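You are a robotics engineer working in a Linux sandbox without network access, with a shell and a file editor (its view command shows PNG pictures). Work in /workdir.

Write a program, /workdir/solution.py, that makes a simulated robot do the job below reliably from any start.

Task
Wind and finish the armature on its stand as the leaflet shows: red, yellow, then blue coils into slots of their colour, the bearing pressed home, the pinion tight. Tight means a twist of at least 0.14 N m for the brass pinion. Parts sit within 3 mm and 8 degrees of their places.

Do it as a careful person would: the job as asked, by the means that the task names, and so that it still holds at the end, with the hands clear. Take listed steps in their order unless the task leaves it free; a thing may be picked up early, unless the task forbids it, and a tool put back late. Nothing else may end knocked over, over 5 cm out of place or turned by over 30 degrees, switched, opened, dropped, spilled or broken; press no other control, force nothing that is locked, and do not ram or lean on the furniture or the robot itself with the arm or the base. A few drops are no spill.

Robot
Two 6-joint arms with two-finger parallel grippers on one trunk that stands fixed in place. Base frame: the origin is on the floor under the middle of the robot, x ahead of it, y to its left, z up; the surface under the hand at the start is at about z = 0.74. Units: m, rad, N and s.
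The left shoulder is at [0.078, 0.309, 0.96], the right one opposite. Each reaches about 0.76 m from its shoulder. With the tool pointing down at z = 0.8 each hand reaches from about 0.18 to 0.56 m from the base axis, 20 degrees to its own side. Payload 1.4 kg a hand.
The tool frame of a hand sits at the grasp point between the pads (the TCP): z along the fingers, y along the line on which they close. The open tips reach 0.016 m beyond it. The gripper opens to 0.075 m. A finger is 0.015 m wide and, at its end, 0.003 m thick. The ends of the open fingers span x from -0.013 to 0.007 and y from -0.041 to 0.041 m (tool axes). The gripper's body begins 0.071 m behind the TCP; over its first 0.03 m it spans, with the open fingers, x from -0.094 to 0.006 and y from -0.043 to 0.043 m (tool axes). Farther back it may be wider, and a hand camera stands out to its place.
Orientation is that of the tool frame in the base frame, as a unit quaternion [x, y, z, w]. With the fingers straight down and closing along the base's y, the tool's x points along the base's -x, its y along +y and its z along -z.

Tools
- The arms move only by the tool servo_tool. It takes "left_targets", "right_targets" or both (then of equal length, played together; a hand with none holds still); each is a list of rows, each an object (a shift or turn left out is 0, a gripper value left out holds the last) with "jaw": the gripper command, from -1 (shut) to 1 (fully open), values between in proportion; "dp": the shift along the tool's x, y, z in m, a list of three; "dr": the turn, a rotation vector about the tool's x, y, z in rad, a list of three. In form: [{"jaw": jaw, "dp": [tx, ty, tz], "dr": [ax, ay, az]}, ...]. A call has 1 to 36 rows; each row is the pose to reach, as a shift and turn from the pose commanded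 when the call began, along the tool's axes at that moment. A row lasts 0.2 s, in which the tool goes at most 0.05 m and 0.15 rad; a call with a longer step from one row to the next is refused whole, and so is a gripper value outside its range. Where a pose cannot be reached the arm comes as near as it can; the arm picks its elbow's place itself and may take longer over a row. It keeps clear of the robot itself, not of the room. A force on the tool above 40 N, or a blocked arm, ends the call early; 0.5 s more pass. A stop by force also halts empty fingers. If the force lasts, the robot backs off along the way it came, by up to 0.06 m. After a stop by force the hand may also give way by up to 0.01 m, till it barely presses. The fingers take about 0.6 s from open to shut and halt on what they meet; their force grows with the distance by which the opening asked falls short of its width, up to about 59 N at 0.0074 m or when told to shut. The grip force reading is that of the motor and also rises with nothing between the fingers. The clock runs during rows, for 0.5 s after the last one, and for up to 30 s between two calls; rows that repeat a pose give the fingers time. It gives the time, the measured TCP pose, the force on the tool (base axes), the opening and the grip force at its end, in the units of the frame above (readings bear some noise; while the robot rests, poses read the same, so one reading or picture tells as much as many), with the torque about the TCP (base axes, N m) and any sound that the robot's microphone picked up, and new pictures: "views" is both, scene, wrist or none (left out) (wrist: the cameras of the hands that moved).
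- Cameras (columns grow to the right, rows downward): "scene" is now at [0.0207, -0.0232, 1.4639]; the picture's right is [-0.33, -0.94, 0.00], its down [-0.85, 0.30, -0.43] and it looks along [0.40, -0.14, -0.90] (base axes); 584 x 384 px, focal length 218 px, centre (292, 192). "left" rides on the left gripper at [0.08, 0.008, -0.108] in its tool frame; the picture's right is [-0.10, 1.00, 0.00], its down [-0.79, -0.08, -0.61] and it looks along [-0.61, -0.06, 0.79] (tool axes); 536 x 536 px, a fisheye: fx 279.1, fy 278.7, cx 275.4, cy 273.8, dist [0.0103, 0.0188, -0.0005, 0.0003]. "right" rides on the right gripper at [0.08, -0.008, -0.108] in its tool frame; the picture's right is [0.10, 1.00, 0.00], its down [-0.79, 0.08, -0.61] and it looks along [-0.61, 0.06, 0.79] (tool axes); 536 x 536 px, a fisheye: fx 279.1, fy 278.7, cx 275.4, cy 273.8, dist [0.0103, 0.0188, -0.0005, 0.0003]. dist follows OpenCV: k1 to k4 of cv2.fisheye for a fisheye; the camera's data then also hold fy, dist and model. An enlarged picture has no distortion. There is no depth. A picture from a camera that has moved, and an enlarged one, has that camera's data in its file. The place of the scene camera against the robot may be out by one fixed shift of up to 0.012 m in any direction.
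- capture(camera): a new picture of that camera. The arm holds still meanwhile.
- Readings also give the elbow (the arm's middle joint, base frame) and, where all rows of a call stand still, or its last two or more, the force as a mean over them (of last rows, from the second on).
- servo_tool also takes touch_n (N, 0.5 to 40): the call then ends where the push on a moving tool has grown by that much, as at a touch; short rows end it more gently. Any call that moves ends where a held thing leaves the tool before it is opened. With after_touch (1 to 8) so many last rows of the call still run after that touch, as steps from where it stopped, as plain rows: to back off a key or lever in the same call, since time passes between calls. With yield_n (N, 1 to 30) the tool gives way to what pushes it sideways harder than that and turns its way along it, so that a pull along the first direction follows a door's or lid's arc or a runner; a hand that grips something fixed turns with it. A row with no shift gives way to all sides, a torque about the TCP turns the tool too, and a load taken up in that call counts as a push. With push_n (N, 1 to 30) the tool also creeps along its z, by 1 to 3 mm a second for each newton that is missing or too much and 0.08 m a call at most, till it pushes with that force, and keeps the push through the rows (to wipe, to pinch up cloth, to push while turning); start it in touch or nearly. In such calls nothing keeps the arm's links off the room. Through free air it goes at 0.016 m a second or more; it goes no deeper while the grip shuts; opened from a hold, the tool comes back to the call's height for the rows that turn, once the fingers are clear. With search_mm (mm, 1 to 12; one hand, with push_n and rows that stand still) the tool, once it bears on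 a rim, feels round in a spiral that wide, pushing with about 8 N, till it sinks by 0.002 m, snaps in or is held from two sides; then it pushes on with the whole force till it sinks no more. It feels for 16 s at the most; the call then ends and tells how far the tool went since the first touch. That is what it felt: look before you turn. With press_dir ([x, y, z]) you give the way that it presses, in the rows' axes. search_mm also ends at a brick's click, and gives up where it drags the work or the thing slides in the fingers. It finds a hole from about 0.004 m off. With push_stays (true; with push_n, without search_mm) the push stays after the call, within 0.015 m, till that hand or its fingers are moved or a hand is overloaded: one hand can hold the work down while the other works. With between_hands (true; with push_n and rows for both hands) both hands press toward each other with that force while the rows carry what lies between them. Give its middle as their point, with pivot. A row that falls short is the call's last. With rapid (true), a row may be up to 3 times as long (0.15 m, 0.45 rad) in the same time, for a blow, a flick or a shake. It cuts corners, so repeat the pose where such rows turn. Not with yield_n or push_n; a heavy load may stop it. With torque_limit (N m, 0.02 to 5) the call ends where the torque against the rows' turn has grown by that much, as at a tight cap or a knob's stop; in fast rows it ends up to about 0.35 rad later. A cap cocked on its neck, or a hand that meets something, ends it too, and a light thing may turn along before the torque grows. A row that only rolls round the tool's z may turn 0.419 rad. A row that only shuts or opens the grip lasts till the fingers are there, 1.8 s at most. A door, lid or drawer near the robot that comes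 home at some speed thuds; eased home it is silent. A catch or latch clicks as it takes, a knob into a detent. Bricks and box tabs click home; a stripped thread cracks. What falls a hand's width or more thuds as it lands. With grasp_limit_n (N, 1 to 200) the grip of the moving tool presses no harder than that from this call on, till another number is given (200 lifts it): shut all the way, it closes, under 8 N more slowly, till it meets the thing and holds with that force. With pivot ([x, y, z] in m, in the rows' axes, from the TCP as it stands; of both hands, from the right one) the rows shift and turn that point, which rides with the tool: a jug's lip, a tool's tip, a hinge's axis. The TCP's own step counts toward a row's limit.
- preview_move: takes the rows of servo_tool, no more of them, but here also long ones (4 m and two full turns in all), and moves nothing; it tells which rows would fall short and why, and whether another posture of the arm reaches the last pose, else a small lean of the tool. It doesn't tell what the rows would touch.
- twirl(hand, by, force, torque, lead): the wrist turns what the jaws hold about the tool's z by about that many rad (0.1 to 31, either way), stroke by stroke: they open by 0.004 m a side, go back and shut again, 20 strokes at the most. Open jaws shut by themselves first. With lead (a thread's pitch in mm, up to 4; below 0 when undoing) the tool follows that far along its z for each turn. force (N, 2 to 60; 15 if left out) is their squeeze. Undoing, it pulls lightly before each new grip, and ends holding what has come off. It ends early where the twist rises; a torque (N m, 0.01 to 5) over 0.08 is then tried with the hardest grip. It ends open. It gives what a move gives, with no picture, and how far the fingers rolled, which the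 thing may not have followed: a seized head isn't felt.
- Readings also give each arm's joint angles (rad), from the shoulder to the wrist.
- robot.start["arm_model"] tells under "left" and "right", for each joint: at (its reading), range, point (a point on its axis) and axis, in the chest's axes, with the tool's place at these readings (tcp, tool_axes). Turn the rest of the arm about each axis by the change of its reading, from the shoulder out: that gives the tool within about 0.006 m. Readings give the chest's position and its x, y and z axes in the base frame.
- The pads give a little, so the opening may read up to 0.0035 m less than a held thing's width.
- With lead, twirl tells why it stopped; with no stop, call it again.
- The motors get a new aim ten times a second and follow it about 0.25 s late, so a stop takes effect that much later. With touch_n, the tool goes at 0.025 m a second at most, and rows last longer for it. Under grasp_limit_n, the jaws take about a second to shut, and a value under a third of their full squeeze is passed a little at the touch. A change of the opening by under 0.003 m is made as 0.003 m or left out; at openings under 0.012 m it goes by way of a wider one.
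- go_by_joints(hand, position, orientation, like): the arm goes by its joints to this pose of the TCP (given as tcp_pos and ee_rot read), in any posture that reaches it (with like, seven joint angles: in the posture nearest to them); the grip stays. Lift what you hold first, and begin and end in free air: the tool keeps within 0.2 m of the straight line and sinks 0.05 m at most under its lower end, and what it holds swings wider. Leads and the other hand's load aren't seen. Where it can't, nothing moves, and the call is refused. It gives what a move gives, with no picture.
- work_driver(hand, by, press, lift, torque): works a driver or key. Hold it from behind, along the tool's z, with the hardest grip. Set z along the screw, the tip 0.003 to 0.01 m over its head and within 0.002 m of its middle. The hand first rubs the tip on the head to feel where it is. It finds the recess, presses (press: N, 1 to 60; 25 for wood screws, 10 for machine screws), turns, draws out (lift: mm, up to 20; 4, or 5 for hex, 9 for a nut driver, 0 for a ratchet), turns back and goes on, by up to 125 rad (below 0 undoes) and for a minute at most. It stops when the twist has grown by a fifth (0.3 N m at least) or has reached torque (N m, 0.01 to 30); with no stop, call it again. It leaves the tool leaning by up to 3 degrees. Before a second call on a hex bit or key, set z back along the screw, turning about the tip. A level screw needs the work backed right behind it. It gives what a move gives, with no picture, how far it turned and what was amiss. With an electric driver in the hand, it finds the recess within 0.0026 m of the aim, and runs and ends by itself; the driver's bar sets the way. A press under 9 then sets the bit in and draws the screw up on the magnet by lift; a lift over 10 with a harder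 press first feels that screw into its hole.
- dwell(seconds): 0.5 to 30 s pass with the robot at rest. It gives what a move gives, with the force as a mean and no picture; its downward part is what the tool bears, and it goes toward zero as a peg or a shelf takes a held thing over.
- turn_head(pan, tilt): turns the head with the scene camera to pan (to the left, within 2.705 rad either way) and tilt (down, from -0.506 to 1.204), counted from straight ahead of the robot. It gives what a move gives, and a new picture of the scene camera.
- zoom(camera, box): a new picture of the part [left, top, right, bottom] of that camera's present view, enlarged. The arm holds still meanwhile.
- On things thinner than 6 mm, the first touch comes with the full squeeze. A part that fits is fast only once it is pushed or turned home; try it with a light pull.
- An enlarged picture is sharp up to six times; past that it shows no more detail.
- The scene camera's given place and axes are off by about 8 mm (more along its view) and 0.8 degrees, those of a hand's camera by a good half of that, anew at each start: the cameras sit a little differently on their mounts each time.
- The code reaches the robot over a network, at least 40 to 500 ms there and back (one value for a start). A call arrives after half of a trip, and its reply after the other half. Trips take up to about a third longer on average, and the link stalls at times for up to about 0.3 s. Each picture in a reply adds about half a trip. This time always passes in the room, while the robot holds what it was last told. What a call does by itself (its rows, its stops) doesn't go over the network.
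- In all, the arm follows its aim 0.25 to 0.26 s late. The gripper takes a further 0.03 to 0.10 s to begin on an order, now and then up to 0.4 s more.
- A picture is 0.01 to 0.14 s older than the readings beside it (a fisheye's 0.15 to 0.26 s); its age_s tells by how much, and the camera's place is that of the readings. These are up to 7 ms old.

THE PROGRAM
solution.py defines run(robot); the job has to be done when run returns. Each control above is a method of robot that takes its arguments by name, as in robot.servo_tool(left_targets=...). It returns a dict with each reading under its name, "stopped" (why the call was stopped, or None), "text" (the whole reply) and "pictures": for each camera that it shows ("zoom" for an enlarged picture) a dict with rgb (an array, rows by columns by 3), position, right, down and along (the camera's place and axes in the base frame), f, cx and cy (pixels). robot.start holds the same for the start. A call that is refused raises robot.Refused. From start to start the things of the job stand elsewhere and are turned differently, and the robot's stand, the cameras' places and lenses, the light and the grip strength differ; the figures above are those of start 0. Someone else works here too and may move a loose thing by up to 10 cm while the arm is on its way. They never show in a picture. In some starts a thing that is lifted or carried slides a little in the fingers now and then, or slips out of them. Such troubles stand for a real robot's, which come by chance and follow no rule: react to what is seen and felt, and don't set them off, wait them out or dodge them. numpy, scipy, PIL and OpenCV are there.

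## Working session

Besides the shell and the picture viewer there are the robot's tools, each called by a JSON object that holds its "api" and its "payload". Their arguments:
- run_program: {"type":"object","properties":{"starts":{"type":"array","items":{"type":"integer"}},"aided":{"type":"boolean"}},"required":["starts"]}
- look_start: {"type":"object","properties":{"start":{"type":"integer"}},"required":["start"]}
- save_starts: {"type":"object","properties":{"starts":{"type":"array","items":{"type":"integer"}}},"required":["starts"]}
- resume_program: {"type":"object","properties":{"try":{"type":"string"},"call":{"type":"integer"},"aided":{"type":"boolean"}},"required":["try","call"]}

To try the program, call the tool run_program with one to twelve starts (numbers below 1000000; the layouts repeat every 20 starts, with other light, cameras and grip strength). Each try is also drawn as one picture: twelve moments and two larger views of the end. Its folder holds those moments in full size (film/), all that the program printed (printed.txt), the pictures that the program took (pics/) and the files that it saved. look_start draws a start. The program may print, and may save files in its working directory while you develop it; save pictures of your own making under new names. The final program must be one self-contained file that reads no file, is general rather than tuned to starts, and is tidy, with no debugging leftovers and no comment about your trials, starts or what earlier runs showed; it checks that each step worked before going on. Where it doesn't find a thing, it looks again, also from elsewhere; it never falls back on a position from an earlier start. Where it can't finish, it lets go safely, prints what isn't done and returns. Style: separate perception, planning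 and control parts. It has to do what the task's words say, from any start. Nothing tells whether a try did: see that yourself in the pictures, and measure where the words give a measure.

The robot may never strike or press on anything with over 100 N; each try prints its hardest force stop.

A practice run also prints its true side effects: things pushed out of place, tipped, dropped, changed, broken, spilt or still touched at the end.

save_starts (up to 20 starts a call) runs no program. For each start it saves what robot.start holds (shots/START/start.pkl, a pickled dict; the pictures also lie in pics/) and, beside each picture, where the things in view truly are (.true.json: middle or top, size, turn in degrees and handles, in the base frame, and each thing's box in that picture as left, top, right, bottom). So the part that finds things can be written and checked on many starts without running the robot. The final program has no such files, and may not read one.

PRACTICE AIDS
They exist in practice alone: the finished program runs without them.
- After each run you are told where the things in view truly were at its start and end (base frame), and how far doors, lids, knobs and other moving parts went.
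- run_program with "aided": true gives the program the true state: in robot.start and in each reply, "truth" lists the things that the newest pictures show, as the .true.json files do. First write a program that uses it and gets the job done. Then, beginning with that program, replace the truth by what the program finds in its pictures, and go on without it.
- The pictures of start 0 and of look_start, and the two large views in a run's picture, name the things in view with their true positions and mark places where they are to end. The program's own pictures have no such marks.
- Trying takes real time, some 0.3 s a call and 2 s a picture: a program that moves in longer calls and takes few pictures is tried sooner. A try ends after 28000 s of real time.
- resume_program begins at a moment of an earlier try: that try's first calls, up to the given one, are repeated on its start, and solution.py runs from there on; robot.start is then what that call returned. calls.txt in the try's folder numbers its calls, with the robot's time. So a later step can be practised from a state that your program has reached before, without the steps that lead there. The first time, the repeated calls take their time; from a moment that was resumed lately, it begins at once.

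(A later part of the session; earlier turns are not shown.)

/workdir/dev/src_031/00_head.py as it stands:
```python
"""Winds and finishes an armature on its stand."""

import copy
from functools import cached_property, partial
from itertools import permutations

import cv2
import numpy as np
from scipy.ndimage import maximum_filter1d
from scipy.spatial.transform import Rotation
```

```bash
cd /workdir; cat src/00_head.py src/10_geometry.py src/20_fit.py
```

```text
"""Winds and finishes an armature on its stand."""

import copy
from contextlib import suppress
from functools import cached_property, partial
from itertools import permutations, takewhile

import cv2
import numpy as np
from scipy.ndimage import maximum_filter1d
from scipy.spatial.transform import Rotation


# ======================================================================================
# Geometry: a pose is a 4 x 4 matrix, lengths are in metres
# ======================================================================================

MM = 1e-3
DEG = np.pi / 180
X, Y, Z = np.eye(3)
ORIGIN = np.zeros(3)


def rotation(vector):
    return Rotation.from_rotvec(np.asarray(vector, float)).as_matrix()


def rotation_vector(matrix):
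    return Rotation.from_matrix(matrix).as_rotvec()


def pose(position=ORIGIN, axes=np.eye(3)):
    result = np.eye(4)
    result[:3, :3], result[:3, 3] = axes, position
    return result


def inverse(frame):
    return pose(-frame[:3, :3].T @ frame[:3, 3], frame[:3, :3].T)


def apply(frame, points):
    return np.asarray(points) @ frame[:3, :3].T + frame[:3, 3]


def upright(position, heading=0.0):
    return pose(position, rotation(heading * Z))


def shifted(frame, shift):
    return pose(frame[:3, 3] + shift, frame[:3, :3])


def nudged(frame, step):
    """The frame shifted by step[:3] and turned about its origin by step[3:] (outer axes)."""
    return pose(frame[:3, 3] + step[:3], rotation(step[3:]) @ frame[:3, :3])


def difference(goal, frame):
    """The step that nudges frame onto goal."""
    return np.r_[goal[:3, 3] - frame[:3, 3], rotation_vector(goal[:3, :3] @ frame[:3, :3].T)]


def unit(vectors):
    return vectors / (np.linalg.norm(vectors, axis=-1, keepdims=True) + 1e-12)


def norm(vector):
    return float(np.linalg.norm(vector))


def wrap(angle, period=2 * np.pi):
    return (angle + period / 2) % period - period / 2


def heading_of(frame):
    return np.arctan2(frame[1, 0], frame[0, 0])


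def lean_of(frame):
    return np.arccos(np.clip(frame[2, 2], -1, 1))


def radial(angles):
    angles = np.asarray(angles, float)
    return np.stack([np.cos(angles), np.sin(angles), np.zeros_like(angles)], -1)


def rectangle(half_x, half_y, height=0.0):
    return np.array([[half_x, half_y, height], [-half_x, half_y, height],
                     [-half_x, -half_y, height], [half_x, -half_y, height]], float)


def rings(*profile, count=72):
    """The corners of a body of revolution, from its (radius, height) profile."""
    out = radial(np.arange(count) * 2 * np.pi / count)
    return np.vstack([out * radius + height * Z for radius, height in profile])


# ======================================================================================
# Perception: pictures, and fitting the outline of a known shape to them
# ======================================================================================

class View:
    """A white-balanced picture with its camera."""

    def __init__(self, picture, white=np.ones(3)):
        self.rgb = cv2.GaussianBlur(picture["rgb"].astype(np.float32), (0, 0), 0.7)
        self.rgb *= (white.mean() / white).astype(np.float32)
        axes = np.column_stack([picture["right"], picture["down"], picture["along"]])
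        self.pose = pose(picture["position"], Rotation.from_matrix(axes).as_matrix())
        self.focal = np.array([picture["f"], picture.get("fy", picture["f"])])
        self.centre = np.array([picture["cx"], picture["cy"]]) - 0.5
        self.dist = picture["dist"] if picture.get("model") == "fisheye" else None
        self.size = np.array(self.rgb.shape[1::-1])

    @cached_property
    def hsv(self):
        return to_hsv(self.rgb)

    @property
    def eye(self):
        return self.pose[:3, 3]

    def project(self, points):
        local = (np.asarray(points) - self.eye) @ self.pose[:3, :3]
        if self.dist is None:
            return self.centre + self.focal * local[..., :2] / np.maximum(local[..., 2:], 1e-4)
        off_axis = np.linalg.norm(local[..., :2], axis=-1, keepdims=True) + 1e-12
        angle = np.arctan2(off_axis, local[..., 2:])
        bent = angle * np.polyval(np.r_[self.dist[::-1], 1.0], angle ** 2)
        return self.centre + self.focal * bent * local[..., :2] / off_axis

    def ray(self, pixels):
        flat = (np.asarray(pixels, float) - self.centre) / self.focal
        if self.dist is not None:
            bent = np.linalg.norm(flat, axis=-1, keepdims=True) + 1e-12
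            angle = bent
            for _ in range(8):
                angle = bent / np.polyval(np.r_[self.dist[::-1], 1.0], angle ** 2)
            flat = flat / bent * np.tan(np.minimum(angle, 1.5))
        return unit(np.concatenate([flat, np.ones_like(flat[..., :1])], -1)) @ self.pose[:3, :3].T

    def on_level(self, pixels, height):
        """Where the rays of these pixels meet the level plane at this height."""
        rays = self.ray(pixels)
        return self.eye + rays * (height - self.eye[2]) / np.minimum(rays[..., 2:], -1e-3)

    def shows(self, pixels, border=4):
        return np.all((pixels > border) & (pixels < self.size - 1 - border), axis=-1)

    def pixels_per_metre(self, point):
        side = unit(np.cross(point - self.eye, self.pose[:3, 1])) * MM
        return norm(self.project(point + side) - self.project(point)) / MM

    def sample(self, pixels):
        grid = pixels.astype(np.float32)
        return cv2.remap(self.rgb, grid[..., 0], grid[..., 1], cv2.INTER_LINEAR, borderMode=cv2.BORDER_REPLICATE)

    def colours_at(self, pixels):
        index = np.clip(np.rint(pixels).astype(int), 0, self.size - 1)
        return self.hsv[index[..., 1], index[..., 0]]


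def to_hsv(rgb):
    return cv2.cvtColor(np.ascontiguousarray(rgb, np.float32), cv2.COLOR_RGB2HSV)


def colour(hue, spread, least, most=1.0, darkest=14.0):
    """A test on HSV values for a range of hue and saturation."""
    def test(hsv):
        return ((np.abs(wrap(hsv[..., 0] - hue, 360.0)) <= spread) & (hsv[..., 1] >= least)
                & (hsv[..., 1] <= most) & (hsv[..., 2] >= darkest))
    return test


def border_of(inside):
    """An edge test: this colour on the inner side and another on the outer."""
    return lambda a, b: inside(a) & ~inside(b)


def between(outside, ratio):
    """An edge test: this colour on the outer side, and the inner side darker by this ratio."""
    return lambda a, b: outside(b) & (a[..., 2] < ratio * b[..., 2])


def brighter(ratio, inside=None):
    """An edge test: the inner side is brighter by this ratio (darker, for a ratio under 1)."""
    def test(a, b):
        step = a[..., 2] > ratio * b[..., 2] if ratio > 1 else a[..., 2] < ratio * b[..., 2]
        return step if inside is None else step & inside(a)
    return test


class Outline:
    """Points on the visible edges of a shape, in its own frame, as seen from an eye.

    Each point has the edge's direction, a direction into the inner side and a colour test.
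    Sizes are given in millimetres.
    """

    def __init__(self, eye):
        self.eye = eye / MM
        self.tests, self.rows = [], []

    def add(self, points, along, inward, test):
        if test not in self.tests:
            self.tests.append(test)
        kind = np.full((len(points), 1), self.tests.index(test))
        self.rows.append(np.hstack([points, np.broadcast_to(along, points.shape),
                                    np.broadcast_to(inward, points.shape), kind]))

    def line(self, start, end, inward, test, gap=1.5):
        start, end = np.asarray(start, float), np.asarray(end, float)
        count = max(1, int(round(norm(end - start) / gap)))
        share = (np.arange(count)[:, None] + 0.5) / count
        self.add(start + share * (end - start), unit(end - start), inward, test)

    def loop(self, corners, test, gap=1.5, trim=0.1):
        """A flat convex face; the edges stop short of its corners."""
        corners = np.asarray(corners, float)
        for start, end in zip(corners, np.roll(corners, -1, 0)):
            cut = trim * (end - start)
            self.line(start + cut, end - cut, unit(corners.mean(0) - (start + end) / 2), test, gap)

    def silhouette(self, corners, test, count=60):
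        """The rim of the convex body that these corners span."""
        middle = corners.mean(0)
        ahead = unit(middle - self.eye)
        side = unit(np.cross(ahead, Z + 0.01 * X))
        seen = (corners - self.eye) @ np.column_stack([side, np.cross(ahead, side), ahead])
        flat = (seen[:, :2] / seen[:, 2:] * 1e3).astype(np.float32)
        order = cv2.convexHull(flat, returnPoints=False).ravel()
        order = np.roll(order, -order.argmin())
        order = np.r_[order, order[0]]
        run = np.r_[0, np.cumsum(np.linalg.norm(np.diff(flat[order].astype(float), axis=0), axis=1))]
        spots = np.interp((np.arange(count) + 0.5) / count * run[-1], run, np.arange(len(order)))
        starts, ends = corners[order[spots.astype(int)]], corners[order[spots.astype(int) + 1]]
        points = starts + (spots % 1)[:, None] * (ends - starts)
        self.add(points, unit(ends - starts), unit(middle - points), test)

    def sweep(self, sections, test, gap=1.5):
        """The two rims of a bar that runs through these cross-sections."""
        for first, second in zip(sections, sections[1:]):
            way = second.mean(0) - first.mean(0)
            across = np.cross(way, first.mean(0) - self.eye)
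            if norm(across) > 0.3 * norm(way) * norm(first.mean(0) - self.eye):
                for side in (unit(across), -unit(across)):
                    outmost = ((first + second) @ side).argmax()
                    self.line(first[outmost], second[outmost], -side, test, gap)

    def circle(self, radius, height, test, inward=(-1, 0), side=0, count=60):
        """A level circle; inward is (outward, upward); side 1 or -1 keeps its near or far part."""
        out = radial((np.arange(count) + 0.5) * 2 * np.pi / count)
        if side:
            out = out[side * (out @ self.eye - radius) > 0.1 * norm(self.eye[:2])]
        self.add(out * radius + height * Z, np.cross(Z, out), inward[0] * out + inward[1] * Z, test)

    def flanks(self, radius, low, high, test, gap=1.5):
        """The two straight sides of an upright cylinder."""
        distance = norm(self.eye[:2])
        if distance > 1.5 * radius:
            for sign in (-1, 1):
                out = radial(np.arctan2(self.eye[1], self.eye[0]) + sign * np.arccos(radius / distance))
                self.line(out * radius + low * Z, out * radius + high * Z, -out, test, gap)

    def hide(self, radius, low, high):
        """Drops the points so far that lie behind this upright cylinder."""
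        rows = np.vstack(self.rows)
        start, way = rows[:, :3], self.eye - rows[:, :3]
        square = (way[:, :2] ** 2).sum(1) + 1e-9
        nearest = -(start[:, :2] * way[:, :2]).sum(1) / square
        half = np.sqrt(np.maximum(nearest ** 2 - ((start[:, :2] ** 2).sum(1) - radius ** 2) / square, 0))
        levels = (np.array([[low], [high]]) - start[:, 2]) / (way[:, 2] + 1e-9)
        enter = np.maximum(np.maximum(nearest - half, levels.min(0)), 0)
        leave = np.minimum(np.minimum(nearest + half, levels.max(0)), 1)
        self.rows = [rows[leave <= enter]]


class Probes:
    """The outline of a shape laid over a view: short scan lines across its edges."""

    SIDE = 3

    def __init__(self, view, shape, frame):
        outline = shape(apply(inverse(frame), view.eye))
        rows = np.vstack(outline.rows)
        points = rows[:, :3] * MM
        pixels, along, inward = (view.project(apply(frame, points + 0.1 * MM * way))
                                 for way in (0, rows[:, 3:6], rows[:, 6:9]))
        along = along - pixels
        step = 0.1 * MM * view.pixels_per_metre(frame[:3, 3])
        normals = unit(along[:, ::-1] * (1, -1))
        facing = ((inward - pixels) * normals).sum(1)
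        keep = view.shows(pixels) & (np.linalg.norm(along, axis=1) > 0.15 * step) & (np.abs(facing) > 0.08 * step)
        self.view, self.tests, self.kinds = view, outline.tests, rows[keep, 9]
        self.points, self.pixels = points[keep], pixels[keep]
        self.normals = (-np.sign(facing)[:, None] * normals)[keep]

    def passes(self, inner, outer):
        passed = np.zeros(inner.shape[:-1], bool)
        for kind, test in enumerate(self.tests):
            rows = self.kinds == kind
            passed[rows] = test(inner[rows], outer[rows])
        return passed

    def best_shift(self, reach, stride):
        """The shift in the picture, within reach, at which most colour tests pass, and their share."""
        steps = np.arange(-(reach // stride), reach // stride + 1) * stride
        shifts = np.stack(np.meshgrid(steps, steps), -1).reshape(-1, 2)
        if not len(self.points):
            return np.zeros(2), 0.0
        spots, side = self.pixels[:, None] + shifts, max(stride, 2.0) * self.normals[:, None]
        score = self.passes(self.view.colours_at(spots - side), self.view.colours_at(spots + side)).mean(0)
        score = cv2.GaussianBlur(score.reshape(len(steps), -1), (0, 0), 0.6).ravel()
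        return shifts[score.argmax()], score.max()

    def scan(self, reach):
        """Finds along each scan line the colour steps that pass its test, as offsets in pixels."""
        self.offsets = np.full((len(self.points), 1), 1e3)
        if not len(self.points):
            return
        steps = np.arange(-reach - self.SIDE, reach + self.SIDE + 1)
        lines = self.pixels[:, None] + steps[:, None] * self.normals[:, None]
        across = self.normals[:, None, ::-1] * (1, -1)
        profile = sum(self.view.sample(lines + k * across) for k in (-1.2, 0, 1.2)) / 3
        slope = np.pad(profile[:, 2:] - profile[:, :-2], ((0, 0), (1, 1), (0, 0)))
        slope = np.linalg.norm(slope - 0.6 * slope.mean(-1, keepdims=True), axis=-1)
        before, here, after = (slope[:, self.SIDE + k:len(steps) - self.SIDE + k] for k in (-1, 0, 1))
        hsv = to_hsv(profile)
        found = (here >= before) & (here > after) & (here > 1.5)
        found &= here > 0.6 * maximum_filter1d(slope, 7, axis=1)[:, self.SIDE:-self.SIDE]
        found &= self.passes(hsv[:, :-2 * self.SIDE], hsv[:, 2 * self.SIDE:]) & self.view.shows(lines[:, self.SIDE:-self.SIDE])
        peak = 0.5 * (before - after) / np.minimum(before - 2 * here + after, -1e-6)
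        self.offsets = np.where(found, steps[self.SIDE:-self.SIDE] + peak, 1e3)

    def offsets_at(self, frame):
        return ((self.view.project(apply(frame, self.points)) - self.pixels) * self.normals).sum(1)

    def misses(self, frame):
        """How far each point lies from the nearest step on its scan line."""
        gaps = self.offsets - self.offsets_at(frame)[:, None]
        return gaps[np.arange(len(gaps)), np.abs(gaps).argmin(1)]


class Fit:
    """A fitted pose, the share of the outline that supports it in each view, and its doubt."""

    def __init__(self, frame, shares, doubt):
        self.pose, self.shares, self.doubt = frame, shares, doubt
        self.share = float(np.mean(shares))


def spread(shift, lean, turn):
    """How far a pose may be from its guess: in millimetres, and degrees of lean and of turn."""
    return np.r_[np.broadcast_to(shift, 3) * MM, lean * DEG, lean * DEG, turn * DEG]


def slide_onto(view, shape, guess, reach):
    """The guess moved across the view, by up to reach, to where its outline matches best."""
    scale = view.pixels_per_metre(guess[:3, 3])
    pixels = max(reach * scale, 4.0)
    shift, score = Probes(view, shape, guess).best_shift(pixels, float(np.clip(pixels / 16, 1.5, 5)))
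    ray = view.ray(view.project(guess[:3, 3]) + shift)
    return pose(view.eye + ray * norm(guess[:3, 3] - view.eye), guess[:3, :3]), score


def fit_shape(views, shape, guess, leeway, reach=2 * MM, start=None):
    """The pose at which the shape's outline lies on the edges in the views.

    The leeway holds it to the guess along the shape's own axes; reach is how far edges are sought.
    """
    frame = guess if start is None else start
    to_own = np.kron(np.eye(2), guess[:3, :3].T) / leeway[:, None]
    for share_of_reach in (1.0, 0.5, 0.25, 0.0):
        probes = [Probes(view, shape, frame) for view in views]
        widths = [max(2.5, share_of_reach * reach * view.pixels_per_metre(frame[:3, 3])) for view in views]
        for probe, width in zip(probes, widths):
            probe.scan(int(width) + 2)
        slopes = [np.column_stack([(probe.offsets_at(nudged(frame, 1e-5 * e)) - probe.offsets_at(frame)) / 1e-5
                                   for e in np.eye(6)]) for probe in probes]
        for narrowing in (1.2, 1.0, 0.8, 0.7, 0.6):
            normal, pull = to_own.T @ to_own, to_own.T @ to_own @ difference(guess, frame)
            for probe, slope, width in zip(probes, slopes, widths):
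                misses = probe.misses(frame)
                weights = np.maximum(1 - (misses / (narrowing * width)) ** 2, 0) ** 2 / max(1.0, 0.4 * width) ** 2
                normal += slope.T @ (weights[:, None] * slope)
                pull += slope.T @ (weights * misses)
            frame = nudged(frame, np.linalg.solve(normal, pull))
    shares = [np.mean(np.abs(probe.misses(frame)) < 1.2) if len(probe.points) > 10 else 0.0 for probe in probes]
    return Fit(frame, shares, np.sqrt(np.diag(np.linalg.inv(normal))))
```

```bash
cd /workdir; cat src/30_shapes.py src/40_find.py src/50_kinematics.py
```

```text
# ======================================================================================
# Perception: the shapes of the things (millimetres, each in its own frame, z up)
# ======================================================================================

is_red = colour(0, 11, 0.45)
is_yellow = colour(50, 9, 0.55)
is_blue = colour(222, 14, 0.45)
is_stand_blue = colour(203, 22, 0.17, 0.75)
is_copper = colour(20, 10, 0.45)
is_wood = colour(32, 9, 0.27, 0.68)
is_teal = colour(168, 13, 0.35)
is_green = colour(148, 18, 0.2, darkest=8)
is_brass = colour(41, 8, 0.45)
is_cream = colour(50, 18, 0.13, 0.48)
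COIL_COLOURS = {"red": is_red, "yellow": is_yellow, "blue": is_blue}

LIGHTER, DARKER, MUCH_DARKER = brighter(1.15), brighter(0.87), brighter(0.72)
EDGE_OF = {tint: border_of(tint) for tint in (is_red, is_yellow, is_blue, is_stand_blue, is_wood,
                                              is_teal, is_green, is_brass, is_cream)}
HOLE_IN = {tint: between(tint, 0.7) for tint in (is_red, is_yellow, is_blue, is_wood)}
BOSS_FOOT, BOSS_RIM = brighter(0.9, is_stand_blue), brighter(1.15, is_stand_blue)


def on_stand(inner, outer):
    return ~is_stand_blue(inner) & is_stand_blue(outer)


def copper_edge(inner, outer):
    other = (outer[..., 1] < inner[..., 1] - 0.13) | (np.abs(wrap(outer[..., 0] - inner[..., 0], 360.0)) > 13)
    return is_copper(inner) & other


def any_edge(inner, outer):
    return (np.abs(inner[..., 2] - outer[..., 2]) > 0.08 * outer[..., 2]) | (outer[..., 1] > inner[..., 1] + 0.15)


def fingers_shape(opening, eye):
    """Both fingers at this opening, in the tool's frame."""
    outline, half = Outline(eye), opening / MM / 2
    for side in (-1, 1):
        outer = [(6, side * (half + y), z) for y, z in ((2.94, 14.5), (7.66, -12), (11.78, -22), (16.77, -34))]
        inner = [(x, side * (half + y), z) for x, y, z in ((-4, -0.2, 13), (-15.4, 0.2, 5), (-24.2, 0.7, -5), (-41.9, 1.8, -27))]
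        for corners, inward in ((outer, -side * Y), (inner, side * Y)):
            for start, end in zip(corners, corners[1:]):
                outline.line(start, end, inward, MUCH_DARKER)
        outline.line((5.5, side * (half + 0.9), 16), (5.5, side * (half + 2.1), 16), -Z, MUCH_DARKER, 0.3)
    return outline


def stand_shape(eye):
    """Origin on the bench under the socket; the socket's slot runs along y."""
    outline = Outline(eye)
    outline.silhouette(np.vstack([rectangle(50 - dx, 60 - dy, z) for dx, dy, z in (
        (0, 2.5, 0), (2.5, 0, 0), (0, 2.5, 6.9), (2.5, 0, 6.9), (1.8, 1.8, 10.6))]), EDGE_OF[is_stand_blue], 150)
    for corner in rectangle(38, 48):
        outline.silhouette(corner + rings((4.2, 10.6), (4.2, 13.2), (3.6, 13.8), count=6)[:, [1, 0, 2]], on_stand, 18)
    outline.hide(20, 0, 40)
    outline.circle(20.1, 10.6, BOSS_FOOT, (0, 1), side=1)
    outline.circle(20.1, 32.1, BOSS_RIM, side=1)
    outline.silhouette(np.vstack([rectangle(10.5 - cut, 14.9 - cut, z) for cut, z in ((0, 32.3), (0, 39.7), (2.5, 42.2))]),
                       on_stand, 50)
    return outline


SLOTS = [(rotation((75 + 30 * k) * DEG * Z), list(COIL_COLOURS)[k // 2 % 3]) for k in range(12)]


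def add_stripes(outline):
    for axes, name in SLOTS:
        edge, (out, side, _) = EDGE_OF[COIL_COLOURS[name]], axes.T
        if out @ (outline.eye - 30 * out) > 0.3 * norm(outline.eye[:2]):
            outline.line(axes @ (30, -1.7, -26.3), axes @ (30, 1.7, -26.3), Z, edge, 1)
            for sign in (-1, 1):
                outline.line(axes @ (30, sign * 2.53, -2), axes @ (30, sign * 2.53, -25.3), -sign * side, edge, 2)


def core_shape(eye, heads=0.0):
    """Origin on the axis at the slots' tops; the cross pin and the red slots lie along y. Coils stand out by heads."""
    outline = Outline(eye)
    steepness = outline.eye[2] / norm(outline.eye)
    for axes, name in SLOTS:
        tint, (out, side, _) = COIL_COLOURS[name], axes.T
        if steepness > 0.25:
            outline.line(axes @ (16.84, -3.5, 0), axes @ (16.84, 3.5, 0), out, EDGE_OF[tint], 1.3)
            for sign in (-1, 1):
                outline.line(axes @ (19.8, sign * 4.83, 0), axes @ (28, sign * 4.83, 0), -sign * side, EDGE_OF[tint], 1.3)
        if steepness > 0.5:
            outline.loop((rectangle(3.78, 2.37, -1.14) + 23 * X) @ axes.T, HOLE_IN[tint], 1.5, 0.15)
    add_stripes(outline)
    outline.hide(7, 0, 70)
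    if heads:
        outline.hide(20, -2, heads - 3)
    return outline


SHAFT_TOP = 66.6


def armature_shape(rings_on, eye):
    """The wound core's stripes and shaft, less what rings (radius, bottom, top) on it or over it hide."""
    outline = Outline(eye)
    add_stripes(outline)
    outline.flanks(5.58, 30, 45.5, any_edge, 1)
    outline.flanks(3.97, 48.5, 55.5, any_edge, 0.7)
    for radius, height in ((7.07, 27.83), (5.58, 28.43), (5.58, 46.06), (4.7, 46.88), (3.97, 47.08)):
        outline.circle(radius, height, any_edge, (0, 1), side=1, count=40)
    outline.circle(3.38, SHAFT_TOP, any_edge, count=24)
    for ring in rings_on:
        outline.hide(*ring)
    return outline


COIL_HEIGHTS = {"red": 45.0, "yellow": 53.0, "blue": 61.0}
LEG = 22.22


def bar_section(middle, wide, half_wide, half_thick, rounding, thick=Y):
    angles = (np.arange(16) + 0.5) * np.pi / 8
    u = np.sign(np.cos(angles)) * (half_wide - rounding) + rounding * np.cos(angles)
    v = np.sign(np.sin(angles)) * (half_thick - rounding) + rounding * np.sin(angles)
    return np.asarray(middle, float) + np.outer(u, wide) + np.outer(v, thick)


def coil_shape(name, low, eye):
    """Origin between the legs' ends, the head bowed toward y; the legs show from low upward."""
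    outline = Outline(eye)
    head, edge = COIL_HEIGHTS[name] - 3.38, EDGE_OF[COIL_COLOURS[name]]
    for side in (-1, 1):
        spine = [((side * LEG, 0, max(low, 4.3)), side * X)]
        for angle, bow in ((0, 0), (30, 0), (60, 0.26), (90, 1.64)):
            out = side * np.cos(angle * DEG) * X + np.sin(angle * DEG) * Z
            spine.append(((side * (LEG - 7.05), bow, head - 7.05) + 7.05 * out, out))
        spine.append(((side * 10.9, 2.96, head), Z))
        point = [] if low else [bar_section((side * LEG, 0, 0.3), side * X, 1.5, 1.0, 0.5)]
        outline.sweep(point + [bar_section(middle, wide, 2.99, 1.78, 0.9) for middle, wide in spine], copper_edge)
    sleeve = [bar_section((10.07 * t, 4.4 - t * t, head), Z, 3.38, 1.94, 0) for t in np.linspace(-1, 1, 5)]
    outline.sweep(sleeve, edge, 1.2)
    for side, corners in ((-1, sleeve[0][::4]), (1, sleeve[-1][::4])):
        sight = unit(outline.eye - corners.mean(0))
        for start, end in zip(corners, np.roll(corners, -1, 0)):
            if unit((start + end) / 2 - corners.mean(0)) @ sight > 0.3 and abs(sight[0]) < 0.6:
                outline.line(0.85 * start + 0.15 * end, 0.15 * start + 0.85 * end, -side * X, edge, 1.0)
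    return outline


RACK_PLACES = 42.0 * (np.arange(6) - 2.5)
RACK_FLOOR, RACK_TOP = 6.0, 22.05


def rack_shape(empty, eye):
    """Origin on the bench under its middle, long along y; the holes of the empty places show."""
    outline = Outline(eye)
    outline.silhouette(np.vstack([rectangle(35.9, 125.7, z) for z in (0, RACK_TOP)]), EDGE_OF[is_wood], 260)
    for place, y in enumerate(RACK_PLACES):
        for x in (-LEG, LEG):
            corners = rectangle(4.5, 3.31, RACK_TOP) + (x, y, 0)
            if place in empty:
                outline.loop(corners, HOLE_IN[is_wood], 0.7, 0.08)
            else:
                outline.line(corners[0], corners[3], -X, HOLE_IN[is_wood], 1.2)
                outline.line(corners[1], corners[2], X, HOLE_IN[is_wood], 1.2)
    return outline


def tube(radius, height, cut=0.3):
    return rings((radius - cut, 0), (radius, cut), (radius, height - cut), (radius - cut, height))


def band_shape(eye):
    outline = Outline(eye)
    outline.silhouette(tube(29.65, 11.2), EDGE_OF[is_cream], 100)
    outline.circle(27.04, 11.2, EDGE_OF[is_cream], (1, 0), side=1)
    outline.circle(29.31, 10.99, LIGHTER, side=1)
    outline.circle(27.04, 10.99, LIGHTER, (1, 0), side=-1)
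    return outline


def collar_shape(eye):
    outline = Outline(eye)
    outline.silhouette(tube(10.59, 7.67), EDGE_OF[is_teal])
    outline.circle(10.55, 7.51, LIGHTER, side=1)
    outline.circle(5.82, 7.46, DARKER)
    return outline


def fan_shape(eye):
    outline = Outline(eye)
    outline.circle(26.84, 0, EDGE_OF[is_green], (-1, 1), side=1, count=160)
    outline.flanks(26.84, 0, 6.19, EDGE_OF[is_green], 1)
    outline.circle(10.05, 9.44, LIGHTER, count=40)
    outline.circle(5.91, 9.24, DARKER, count=40)
    return outline


def bearing_shape(eye):
    outline = Outline(eye)
    outline.circle(9.21, 8.25, MUCH_DARKER, side=1)
    outline.circle(8.78, 6.76, MUCH_DARKER, side=-1)
    outline.circle(6.1, 7.58, MUCH_DARKER, (1, 0), side=-1, count=40)
    outline.circle(6.39, 6.79, MUCH_DARKER, (1, 0), side=1, count=40)
    outline.circle(4.35, 7.61, DARKER, count=30)
    outline.silhouette(tube(10.99, 8.27, 0.55), any_edge, 50)
    return outline


def pinion_shape(eye):
    outline, top = Outline(eye), 17.56 * Z
    outline.circle(4.36, top[2], any_edge, count=40)
    for out in radial(np.arange(14) * np.pi / 7):
        across, nearness = np.cross(Z, out), out @ unit(outline.eye * (1, 1, 0))
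        edge = EDGE_OF[is_brass] if nearness < -0.3 else any_edge
        for side in (-1, 1):
            outline.line(10.77 * out + 1.53 * side * across + top, 12.76 * out + 0.87 * side * across + top, -side * across, edge, 0.8)
        tip = np.array([13.06 * out - 0.53 * across, 13.06 * out + 0.53 * across])
        outline.line(*(tip + top), -out, edge, 0.5)
        if nearness > 0.6:
            outline.line(*(tip + 4.41 * Z), Z, EDGE_OF[is_brass], 0.5)
    return outline


def on_shaft(shape, eye):
    """A ring's shape, less what the shaft through it hides."""
    outline = shape(eye)
    if shape is not pinion_shape:
        outline.hide(4.4, 0, 40)
    return outline


# ======================================================================================
# Perception: finding the things on the bench
# ======================================================================================

BENCH = 0.74


def bench_white(picture):
    """The colour that the grey bench has in this picture."""
    view = View(picture)
    spots = np.array([(x, y, BENCH) for x in np.linspace(0.25, 0.55, 20) for y in np.linspace(-0.45, 0.35, 40)])
    pixels = view.project(spots)
    colours = view.sample(pixels[view.shows(pixels)][None])[0]
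    return np.median(colours[colours.sum(1) > 0.7 * np.percentile(colours.sum(1), 70)], axis=0)


def patches(view, mask, height, gap):
    """The mask's patches, laid on the level at this height: middle, heading of the width, width, length."""
    size = max(1, int(gap * view.pixels_per_metre(view.on_level(view.size / 2, height))))
    mask = cv2.morphologyEx(mask.astype(np.uint8), cv2.MORPH_CLOSE, np.ones((size, size), np.uint8))
    found = []
    for contour in cv2.findContours(mask, cv2.RETR_EXTERNAL, cv2.CHAIN_APPROX_NONE)[0]:
        if len(contour) >= 8:
            middle, sides, angle = cv2.minAreaRect(view.on_level(contour[:, 0], height)[:, :2].astype(np.float32))
            found.append((np.array(middle), (angle + 90 * (sides[0] > sides[1])) * DEG, min(sides), max(sides)))
    return found


def tinted(tint):
    return lambda view: tint(view.hsv)


def slot_colours(view):
    return is_red(view.hsv) | is_yellow(view.hsv) | is_blue(view.hsv)


def dark_spots(view):
    light = view.hsv[..., 2]
    size = 2 * int(4 * MM * view.pixels_per_metre(view.on_level(view.size / 2, BENCH))) + 3
    return (light < 0.62 * cv2.morphologyEx(light, cv2.MORPH_CLOSE, np.ones((size, size), np.uint8))) & (view.hsv[..., 1] < 0.3)


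class Thing:
    """What a thing looks like. Its patch in a picture lies at some height and has a width and length (mm)."""

    def __init__(self, name, shape, mask, level, widths, lengths, radius, height, headings=(0,), origin=0.0, squared=False):
        self.name, self.shape, self.mask = name, shape, mask
        self.widths, self.lengths = np.array(widths) * MM, np.array(lengths) * MM
        self.level, self.radius, self.height, self.origin = level * MM, radius * MM, height * MM, origin * MM
        self.headings, self.squared = np.array(headings) * DEG, squared

    def sightings(self, view, allowed=lambda point: True):
        """Where the thing might stand in this view, the likeliest first, with their scores."""
        found = []
        for middle, heading, width, length in patches(view, self.mask(view), BENCH + self.level, 0.2 * self.radius):
            point = np.r_[middle, BENCH + self.origin]
            if self.widths[0] < width < self.widths[1] and self.lengths[0] < length < self.lengths[1] and allowed(point):
                guess, score = self.best_heading(view, upright(point, heading * self.squared), 0.5 * self.radius)
                found.append((on_bench(view, guess, self.origin), score))
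        return sorted(found, key=lambda sighting: -sighting[1])

    def best_heading(self, view, guess, reach):
        return max((slide_onto(view, self.shape, guess @ upright(ORIGIN, turn), reach) for turn in self.headings),
                   key=lambda match: match[1])


def on_bench(view, frame, origin):
    """The frame moved along the line of sight till it stands at its height over the bench."""
    return pose(view.on_level(view.project(frame[:3, 3]), BENCH + origin), frame[:3, :3])


STAND = Thing("stand", stand_shape, tinted(is_stand_blue), 6, (85, 125), (105, 150), 78, 42, squared=True)
RACK = Thing("rack", partial(rack_shape, ()), tinted(is_wood), 14, (60, 135), (225, 300), 60, 67, squared=True)
CORE = Thing("core", core_shape, slot_colours, 92, (35, 80), (50, 105), 30, 169, np.arange(0, 180, 7.5), origin=102)
BAND = Thing("band", band_shape, tinted(is_cream), 6, (25, 75), (48, 90), 29.5, 11.5)
COLLAR = Thing("collar", collar_shape, tinted(is_teal), 4, (12, 28), (15, 36), 10.4, 7.6)
FAN = Thing("fan", fan_shape, tinted(is_green), 4, (35, 64), (43, 72), 26.7, 9.5)
BEARING = Thing("bearing", bearing_shape, dark_spots, 6, (8, 28), (12, 36), 10.7, 8.3)
PINION = Thing("pinion", pinion_shape, tinted(is_brass), 9, (16, 36), (20, 52), 12.8, 17.5, np.arange(0, 25, 4.3))
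RINGS = (BAND, COLLAR, FAN, BEARING, PINION)


def in_rack(place, bow):
    """The pose, in the rack's frame, of a coil in this place; bow is 1 or -1."""
    return upright(np.array([0, RACK_PLACES[place], RACK_FLOOR]) * MM, (1 - bow) * np.pi / 2)


def racked_coil(name):
    return partial(coil_shape, name, RACK_TOP - RACK_FLOOR + 2)


def find_coils(view, rack):
    """The colour and the bow of the coil in each place of the rack that holds one."""
    coils = {}
    for place in range(len(RACK_PLACES)):
        scores = {}
        for name, tint in COIL_COLOURS.items():
            for bow in (1, -1):
                frame = rack @ in_rack(place, bow)
                sleeve = [(x, 4, COIL_HEIGHTS[name] - z) for x in range(-8, 9, 2) for z in (0.5, 2, 3.5)]
                showing = max(tint(view.colours_at(view.project(apply(frame, (sleeve + lean * Y) * MM)))).mean()
                              for lean in (-2, 0, 2))
                if showing > 0.5:
                    scores[name, bow] = showing + fit_shape([view], racked_coil(name), frame, spread(1, 2, 1), 1.5 * MM).share
        if scores:
            coils[place] = max(scores, key=scores.get)
    return coils


def find_leaflet(view):
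    """The two ends of the leaflet's foot, left one first, or None."""
    light = cv2.GaussianBlur(view.hsv[..., 2], (0, 0), 1.0)
    paper = (light > 1.3 * np.median(light[len(light) // 3:])) & (view.hsv[..., 1] < 0.2)
    paper = cv2.morphologyEx(paper.astype(np.uint8), cv2.MORPH_CLOSE, np.ones((5, 5), np.uint8))
    paper = cv2.morphologyEx(paper, cv2.MORPH_OPEN, np.ones((7, 7), np.uint8))
    for contour in sorted(cv2.findContours(paper, cv2.RETR_EXTERNAL, cv2.CHAIN_APPROX_NONE)[0], key=cv2.contourArea)[::-1]:
        corners = view.on_level(cv2.approxPolyDP(cv2.convexHull(contour), 4, True)[:, 0], BENCH)
        sides = [(a, b) for a, b in zip(corners, np.roll(corners, -1, 0)) if abs(a[1] - b[1]) > 0.15]
        if sides and corners[:, 0].min() > 0.4:
            return sorted(min(sides, key=lambda side: side[0][0] + side[1][0]), key=lambda corner: -corner[1])
    return None


def before_leaflet(foot, eye, point):
    """Whether this point on the bench is in plain view, and not just a picture on the leaflet."""
    if foot is None:
        return True
    left, right = foot
    side = lambda a, b: np.cross(b - a, point - a)[2]
    return side(left, right) < 0 or side(eye, left) > 0.01 or side(eye, right) < -0.01


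# ======================================================================================
# Planning: the arm's kinematics
# ======================================================================================

JOINTS = [0, 1, 3, 4, 5, 6]


class Kinematics:
    """One arm's six joints, from the model that the robot gives at the start."""

    def __init__(self, start, side):
        model, chest = start["arm_model"][side], np.array(start["chest position"])
        self.home = np.array(model["at"])[JOINTS]
        self.low, self.high = np.array(model["range"])[JOINTS].T
        self.points = np.array(model["point"])[JOINTS] + chest
        self.axes = unit(np.array(model["axis"])[JOINTS])
        self.crosses = [np.cross(np.eye(3), axis) for axis in self.axes]
        self.tool = pose(model["tcp"] + chest, Rotation.from_matrix(np.transpose(model["tool_axes"])).as_matrix())

    def corrected(self, errors):
        """The same arm with errors in its six joint readings and in the place of its base."""
        other = copy.copy(self)
        other.home, other.points, other.tool = self.home - errors[:6], self.points + errors[6:], shifted(self.tool, errors[6:])
        return other

    def chain(self, joints):
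        """The tool's pose and its Jacobian."""
        link, axes, points = np.eye(4), [], []
        for axis, cross, point, angle in zip(self.axes, self.crosses, self.points, joints - self.home):
            axes.append(link[:3, :3] @ axis)
            points.append(apply(link, point))
            turn = np.eye(3) + np.sin(angle) * cross + (1 - np.cos(angle)) * cross @ cross
            link = link @ pose(point - turn @ point, turn)
        tool = link @ self.tool
        return tool, np.vstack([np.cross(axes, tool[:3, 3] - np.array(points)).T, np.transpose(axes)])

    def forward(self, joints):
        return self.chain(joints)[0]

    def bearing(self, point):
        """The direction in which the arm reaches out to this point."""
        way = point - self.points[0]
        return np.arctan2(way[1], way[0])

    def solve(self, goal, joints=None):
        """The joint angles for a tool pose, limits aside, or None where the arm is too short."""
        if joints is None:
            bearing = self.bearing(goal[:3, 3])
            turn = wrap(np.arctan2(-goal[0, 1], goal[1, 1]) - bearing)
            joints = np.array([self.axes[0, 2] * bearing, 0.6, 1.3, 1.0, np.pi / 2, np.sign(self.axes[5, 2]) * turn])
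        for _ in range(30):
            tool, jacobian = self.chain(joints)
            error = difference(goal, tool)
            if np.abs(error).max() < 1e-6:
                return joints
            step = np.linalg.solve(jacobian.T @ jacobian + 1e-6 * np.eye(6), jacobian.T @ error)
            joints = joints + step * min(1.0, 0.5 / np.abs(step).max())
        return None

    def margin(self, joints):
        """How far the joints are from their nearest limit; the stretched elbow counts as one."""
        if joints is None:
            return -np.pi
        return min((joints - self.low).min(), (self.high - joints).min(), 0.55 * (joints[2] - 0.3))


def hand_axes(heading, tilt):
    """Fingers down, the camera looking along heading, the tips swung ahead by tilt."""
    return rotation(heading * Z) @ rotation(-tilt * Y) @ np.diag([-1.0, 1.0, -1.0])
```

```bash
cd /workdir; cat src/55_plan.py src/57_grasps.py
```

```text
# ======================================================================================
# Planning: grasps and routes that keep clear of the things on the bench
# ======================================================================================

TIP, CORNER = np.array([(1.5, 0, 16), (5.5, 0, 16)]) * MM


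def spanned(corners, count):
    """Points along the sides of a closed polygon."""
    corners = np.asarray(corners, float)
    return np.vstack([np.linspace(a, b, count, endpoint=False) for a, b in zip(corners, np.roll(corners, -1, 0))])


def hand_points(opening):
    """Points on the fingers, the gripper's body, the wrist and the camera, in the tool's frame."""
    half = opening / MM / 2
    fingers = [spanned([(6, side * y, z), (6, side * (y + thick), z), (back, side * (y + thick), z), (back, side * y, z)], 3)
               for side in (-1, 1) for y, thick, back, z in
               ((half, 3, -5, 16), (half, 5, -15, 5), (half, 8, -28, -10), (half, 14, -42, -27), (half, 22, -62, -45), (half, 30, -94, -62))]
    body = [spanned(rectangle(50, 50, z) - 44 * X, 6) for z in (-71, -105)]
    wrist = rings((36, -135), (36, -170), (42, -210), count=10) - 44.5 * X
    camera = [rectangle(16, 22, z) + 86 * X for z in (-98, -128)] + [np.linspace((80, 0, -125), (0, 0, -150), 5)]
    return np.vstack(fingers + body + [wrist] + camera) * MM


class Obstacles:
    """Named groups of upright blocks, each a level line with a radius and the height of its top."""

    def __init__(self):
        self.groups = {}

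    def post(self, name, middle, *profile):
        self.groups[name] = [np.r_[middle[:2], middle[:2], radius * MM, BENCH + top * MM] for radius, top in profile]

    def walls(self, name, frame, *blocks):
        self.groups[name] = [np.r_[apply(frame, np.r_[a, 0] * MM)[:2], apply(frame, np.r_[b, 0] * MM)[:2], radius * MM, BENCH + top * MM]
                             for a, b, radius, top in blocks]

    def clearance(self, points, but=()):
        blocks = np.array([block for name, group in self.groups.items() if name not in but for block in group])
        way, offset = blocks[:, 2:4] - blocks[:, :2], points[:, None, :2] - blocks[:, :2]
        share = np.clip((offset * way).sum(-1) / ((way ** 2).sum(-1) + 1e-12), 0, 1)
        beside = np.linalg.norm(offset - share[..., None] * way, axis=-1) - blocks[:, 4]
        above = points[:, 2:] - blocks[:, 5]
        return float(np.where((beside > 0) & (above > 0), np.hypot(beside, above), np.maximum(beside, above)).min())


def hand_at(tip, heading, tilt):
    """The tool's pose with the middle of the fingertips at this point."""
    axes = hand_axes(heading, tilt)
    return pose(tip - axes @ TIP, axes)


def within_reach(kinematics, goal):
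    """The joints for this pose or, out of reach, for the pose leant outward by as little as will do."""
    across = np.cross(radial(kinematics.bearing(goal[:3, 3])), Z)
    for lean in np.arange(0, 31, 3) * DEG:
        joints = kinematics.solve(nudged(goal, np.r_[ORIGIN, lean * across]))
        if kinematics.margin(joints) > 2 * DEG:
            return joints
    return None


def nearest_pose(kinematics, goal):
    joints = within_reach(kinematics, goal)
    if joints is None:
        raise Unfinished(f"{goal[:3, 3].round(3)} is out of reach")
    return kinematics.forward(joints)


SEARCH_TILES = [(0.58, -0.2), (0.56, -0.4), (0.4, -0.45), (0.38, -0.25), (0.33, -0.05), (0.58, 0.02), (0.56, 0.25), (0.38, 0.3), (0.4, 0.1)]


def vantage(kinematics, spot):
    """A pose high over the bench from which the hand's camera sees round this spot."""
    bearing = kinematics.bearing(spot)
    return nearest_pose(kinematics, hand_at(spot - 0.1 * radial(bearing) + 0.2 * Z, bearing, 5 * DEG))


def plan_route(kinematics, joints, goal, points, obstacles):
    """Joint waypoints to a goal that keep these points of the hand and its load clear, over the lowest way."""
    def room(first, second):
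        count = int(np.abs(second - first).max() / 0.04) + 2
        return min(obstacles.clearance(apply(kinematics.forward(first + share * (second - first)), points))
                   for share in np.linspace(0, 1, count))

    start, end = kinematics.forward(joints), kinematics.forward(goal)
    wanted = [min(0.02, room(ends, ends) - 0.003) for ends in (joints, goal)]
    if room(joints, goal) > 0.02:
        return [goal]
    for height in np.arange(min(start[2, 3], end[2, 3]), 1.08, 0.015):
        up, down = (within_reach(kinematics, shifted(frame, max(height - frame[2, 3], 0) * Z)) for frame in (start, end))
        if up is None or down is None:
            continue
        if room(up, down) > min(0.02, room(up, up) - 0.002, room(down, down) - 0.002) > 0.008 \
                and room(joints, up) > wanted[0] and room(down, goal) > wanted[1]:
            return [up, down, goal]
    return None


# ======================================================================================
# Planning: which hand carries a thing, and how it takes hold of it
# ======================================================================================

SEAT, CORE_WEIGHT = 105.7 * MM, 5.4
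CORE_POINTS = rings((30, 0), (30, -26), (7, -60), (7, -94), count=12) * MM
COIL_DEPTH, COIL_ENTRY, COIL_GRIP = 34 * MM, 15 * MM, 20 * MM
COIL_WIDTH, COIL_OPENING = 50.4 * MM, 64 * MM
COIL_HOVER = pose((0, 3 * MM, 36 * MM))


def coil_mouths(name):
    """The two poses, in the core's frame, in which a coil of this colour stands on its slots."""
    first = 60 * list(COIL_COLOURS).index(name) - 90
    return [upright(ORIGIN, (first + half) * DEG) @ pose(5.95 * MM * Y) for half in (0, 180)]


def wound_core(name):
    """The core's shape while the coils of this colour go in."""
    return partial(core_shape, heads=COIL_HEIGHTS[name] - COIL_DEPTH / MM)


def rack_mouth(place, bow):
    return shifted(in_rack(place, bow), (RACK_TOP - RACK_FLOOR) * MM * Z)


def coil_points(name):
    top = COIL_HEIGHTS[name]
    return np.array([(x, 0, z) for x in (-25, 25) for z in np.linspace(0, top - 5, 5)] + [(0, 6, top - 7), (0, 6, top)]) * MM


def lifted(frame, *heights):
    return [shifted(frame, height * Z) for height in heights]


def rating(hand, tools, opening, but=()):
    """How well a hand takes these poses: 0 with room to spare, below -20 if it does not."""
    margin = 20 * DEG
    for tool in tools:
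        margin = min(margin, hand.kinematics.margin(hand.kinematics.solve(tool)))
        if margin < 3 * DEG:
            return -np.inf
    points = hand_points(opening)
    room = min(hand.obstacles.clearance(apply(tool, points), but) for tool in tools)
    return margin / DEG - 20 - 3 * max(8 - room / MM, 0)


def plan_core(hands, core, seat):
    """The hand, its grasp, and the way round that the core goes into the stand."""
    best = (-np.inf,)
    for hand in hands:
        for turn in np.arange(0, 360, 10) * DEG:
            grasp = hand_at(-13 * MM * Z, turn, 15 * DEG)
            for goal in (seat, seat @ upright(ORIGIN, np.pi)):
                cost = sum(wrap(facing(frame @ grasp) - hand.kinematics.bearing(frame[:3, 3])) ** 2 for frame in (core, goal))
                if -cost > best[0]:
                    score = rating(hand, lifted(core @ grasp, 0, 0.06) + lifted(goal @ grasp, 0, 0.055), hand.OPEN, ("core",)) - cost
                    best = max(best, (score, hand, grasp, inverse(seat) @ goal), key=lambda plan: plan[0])
    if best[0] < -45:
        raise Unfinished("no hand can bring the core to the stand")
    return best[1:]


class Carry:
    """A hand and its grasp (the tool's pose in the thing's frame) for one move of a coil."""

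    def __init__(self, hands, name, place, start, mouth, into):
        self.place, self.into, self.score = place, into, -np.inf
        for tilt in sorted(range(4, 41, 4), key=lambda tilt: abs(tilt - 27)):
            for hand in hands:
                for side in (1, -1):
                    cost = 0.2 * abs(tilt - 27) + 0.5 * max(tilt - 34, 0)
                    grasp = hand_at((COIL_HEIGHTS[name] * MM - COIL_GRIP) * Z, side * np.pi / 2, tilt * DEG)
                    if -cost > self.score:
                        score = rating(hand, lifted(start @ grasp, 0, 0.04) + lifted(mouth @ grasp, 0) + lifted(mouth @ COIL_HOVER @ grasp, 0.005),
                                       COIL_OPENING, (place, "core", "rack")) - cost
                        if score > self.score:
                            self.score, self.hand, self.grasp = score, hand, grasp


def plan_coil(hands, bench, place, mouth):
    """The score and the moves that bring a coil to its slots: at once, or by way of a free place in the rack."""
    (name, bow), rack = bench.coils[place], bench.places["rack"]
    start, end = rack @ in_rack(place, bow), bench.places["core"] @ mouth
    direct = Carry(hands, name, place, start, end, None)
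    best = direct.score, [direct]
    for free in sorted(set(range(len(RACK_PLACES))) - set(bench.coils) | {place}):
        for bow in (1, -1):
            if best[0] < -9:
                second = Carry(hands, name, free, rack @ in_rack(free, bow), end, None)
                if second.score - 5 > best[0]:
                    first = Carry(hands, name, place, start, rack @ rack_mouth(free, bow), (free, bow))
                    best = max(best, (first.score + second.score - 5, [first, second]), key=lambda plan: plan[0])
    return best


def plan_winding(hands, bench, name, mouths):
    """The first move toward putting the coils of this colour on these mouths, and the mouth that it is for."""
    places = [place for place, coil in bench.coils.items() if coil[0] == name]
    plans = {(place, k): plan_coil(hands, bench, place, mouth) for place in places for k, mouth in enumerate(mouths)}
    pairings = [list(zip(order, range(len(mouths)))) for order in permutations(places, len(mouths))]
    if not pairings:
        raise Unfinished(f"a {name} coil is missing")
    pairs = max(pairings, key=lambda pairs: sum(plans[pair][0] for pair in pairs))
    pair = max(pairs, key=lambda pair: plans[pair][0])
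    if plans[pair][0] < -40:
        raise Unfinished(f"no hand can bring a {name} coil to its slots")
    return plans[pair][1][0], pair[1]


RING_SEATS = {BAND: 1.2 * MM, COLLAR: 28.5 * MM, FAN: 36 * MM, BEARING: 46.9 * MM, PINION: 55.2 * MM}
RING_GRIPS = {BAND: 4 * MM, COLLAR: 2.8 * MM, FAN: 2.8 * MM, BEARING: 2.8 * MM, PINION: 8 * MM}
ARMATURE = ("core", "coils", *(f"fitted {ring.name}" for ring in RINGS))
TOP, SHOULDER, HEADS = SHAFT_TOP * MM, 47 * MM, 27 * MM
RING_GATES = {BAND: [(HEADS, 1 * MM)], COLLAR: [(TOP, 0.8 * MM), (SHOULDER, 0.5 * MM)],
              FAN: [(TOP, 0.8 * MM), (SHOULDER, 0.5 * MM)], BEARING: [(TOP, 0.45 * MM)], PINION: [(TOP, 0.45 * MM)]}
RING_DROPS = {BAND: 4 * MM, COLLAR: 36 * MM, FAN: 40 * MM, BEARING: 58 * MM, PINION: 62 * MM}
RING_RESTS = {BAND: 3.5 * MM, COLLAR: 30.5 * MM, FAN: 38 * MM, BEARING: 52 * MM, PINION: 62.5 * MM}
SCREW_TILT, SCREW_OPENING, TIGHT = 10 * DEG, 38 * MM, 0.35


def ring_opening(ring):
    return min(2 * ring.radius + 18 * MM, Arm.OPEN)


def facing(tool):
    """The heading in which a hand's camera looks."""
    return np.arctan2(-tool[0, 1], tool[1, 1])


def over(core, height, grasp, heading):
    """The tool's pose that holds a ring on the core's axis, at this height."""
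    return core @ upright(height * Z, heading - heading_of(core) - facing(grasp)) @ grasp


def best_heading(hand, tip, tilt, opening, heights, but):
    """The score and the heading with which a hand best brings its tips to a point and sees it."""
    best = -np.inf, 0.0
    for turn in sorted(range(-105, 106, 15), key=abs):
        cost, heading = 0.03 * abs(turn), hand.kinematics.bearing(tip) + turn * DEG
        if -cost > best[0]:
            tools = lifted(hand_at(tip, heading, tilt), *heights)
            sight = np.linspace(apply(tools[0], hand.mount[:3, 3]), tip + 0.02 * Z, 12)
            blocked = max(0.012 - hand.obstacles.clearance(sight, but), 0) / MM
            best = max(best, (rating(hand, tools, opening, but) - cost - blocked, heading))
    return best


def plan_ring(hands, ring, place, core):
    """The hand, its tilt, and its headings on the bench and at the shaft, for fitting a ring."""
    best, grip, opening = (-np.inf,), RING_GRIPS[ring] * Z, ring_opening(ring)
    for tilt in (20, 25, 15, 30, 10, 35, 40):
        for hand in hands:
            cost = 0.3 * abs(tilt - 20)
            if -cost - 1 > best[0]:
                pick = best_heading(hand, place[:3, 3] + grip, tilt * DEG, opening, (0, 0.04), (ring.name,))
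                put = best_heading(hand, apply(core, grip), tilt * DEG, opening, (RING_SEATS[ring], 0.09), ARMATURE)
                best = max(best, (pick[0] + put[0] - cost, hand, tilt * DEG, pick[1], put[1]), key=lambda plan: plan[0])
    if best[0] < -45:
        raise Unfinished(f"no hand can bring the {ring.name} to the shaft")
    return best[1:]


def plan_strokes(hands, tip):
    """The hand that turns farthest about the upright through this point, and its first and last heading."""
    best = (0.0,)
    for hand in hands:
        bearing, ends = hand.kinematics.bearing(tip), []
        for way in (1, -1):
            fits = lambda turn: hand.kinematics.margin(hand.kinematics.solve(hand_at(tip, bearing + way * turn, SCREW_TILT))) > 6 * DEG
            ends.append(bearing + way * max(takewhile(fits, np.arange(0, 91, 10) * DEG), default=0))
        best = max(best, (ends[0] - ends[1], hand, *ends), key=lambda plan: plan[0])
    if best[0] < 30 * DEG:
        raise Unfinished("no hand can turn the pinion")
    return best[1:]
```

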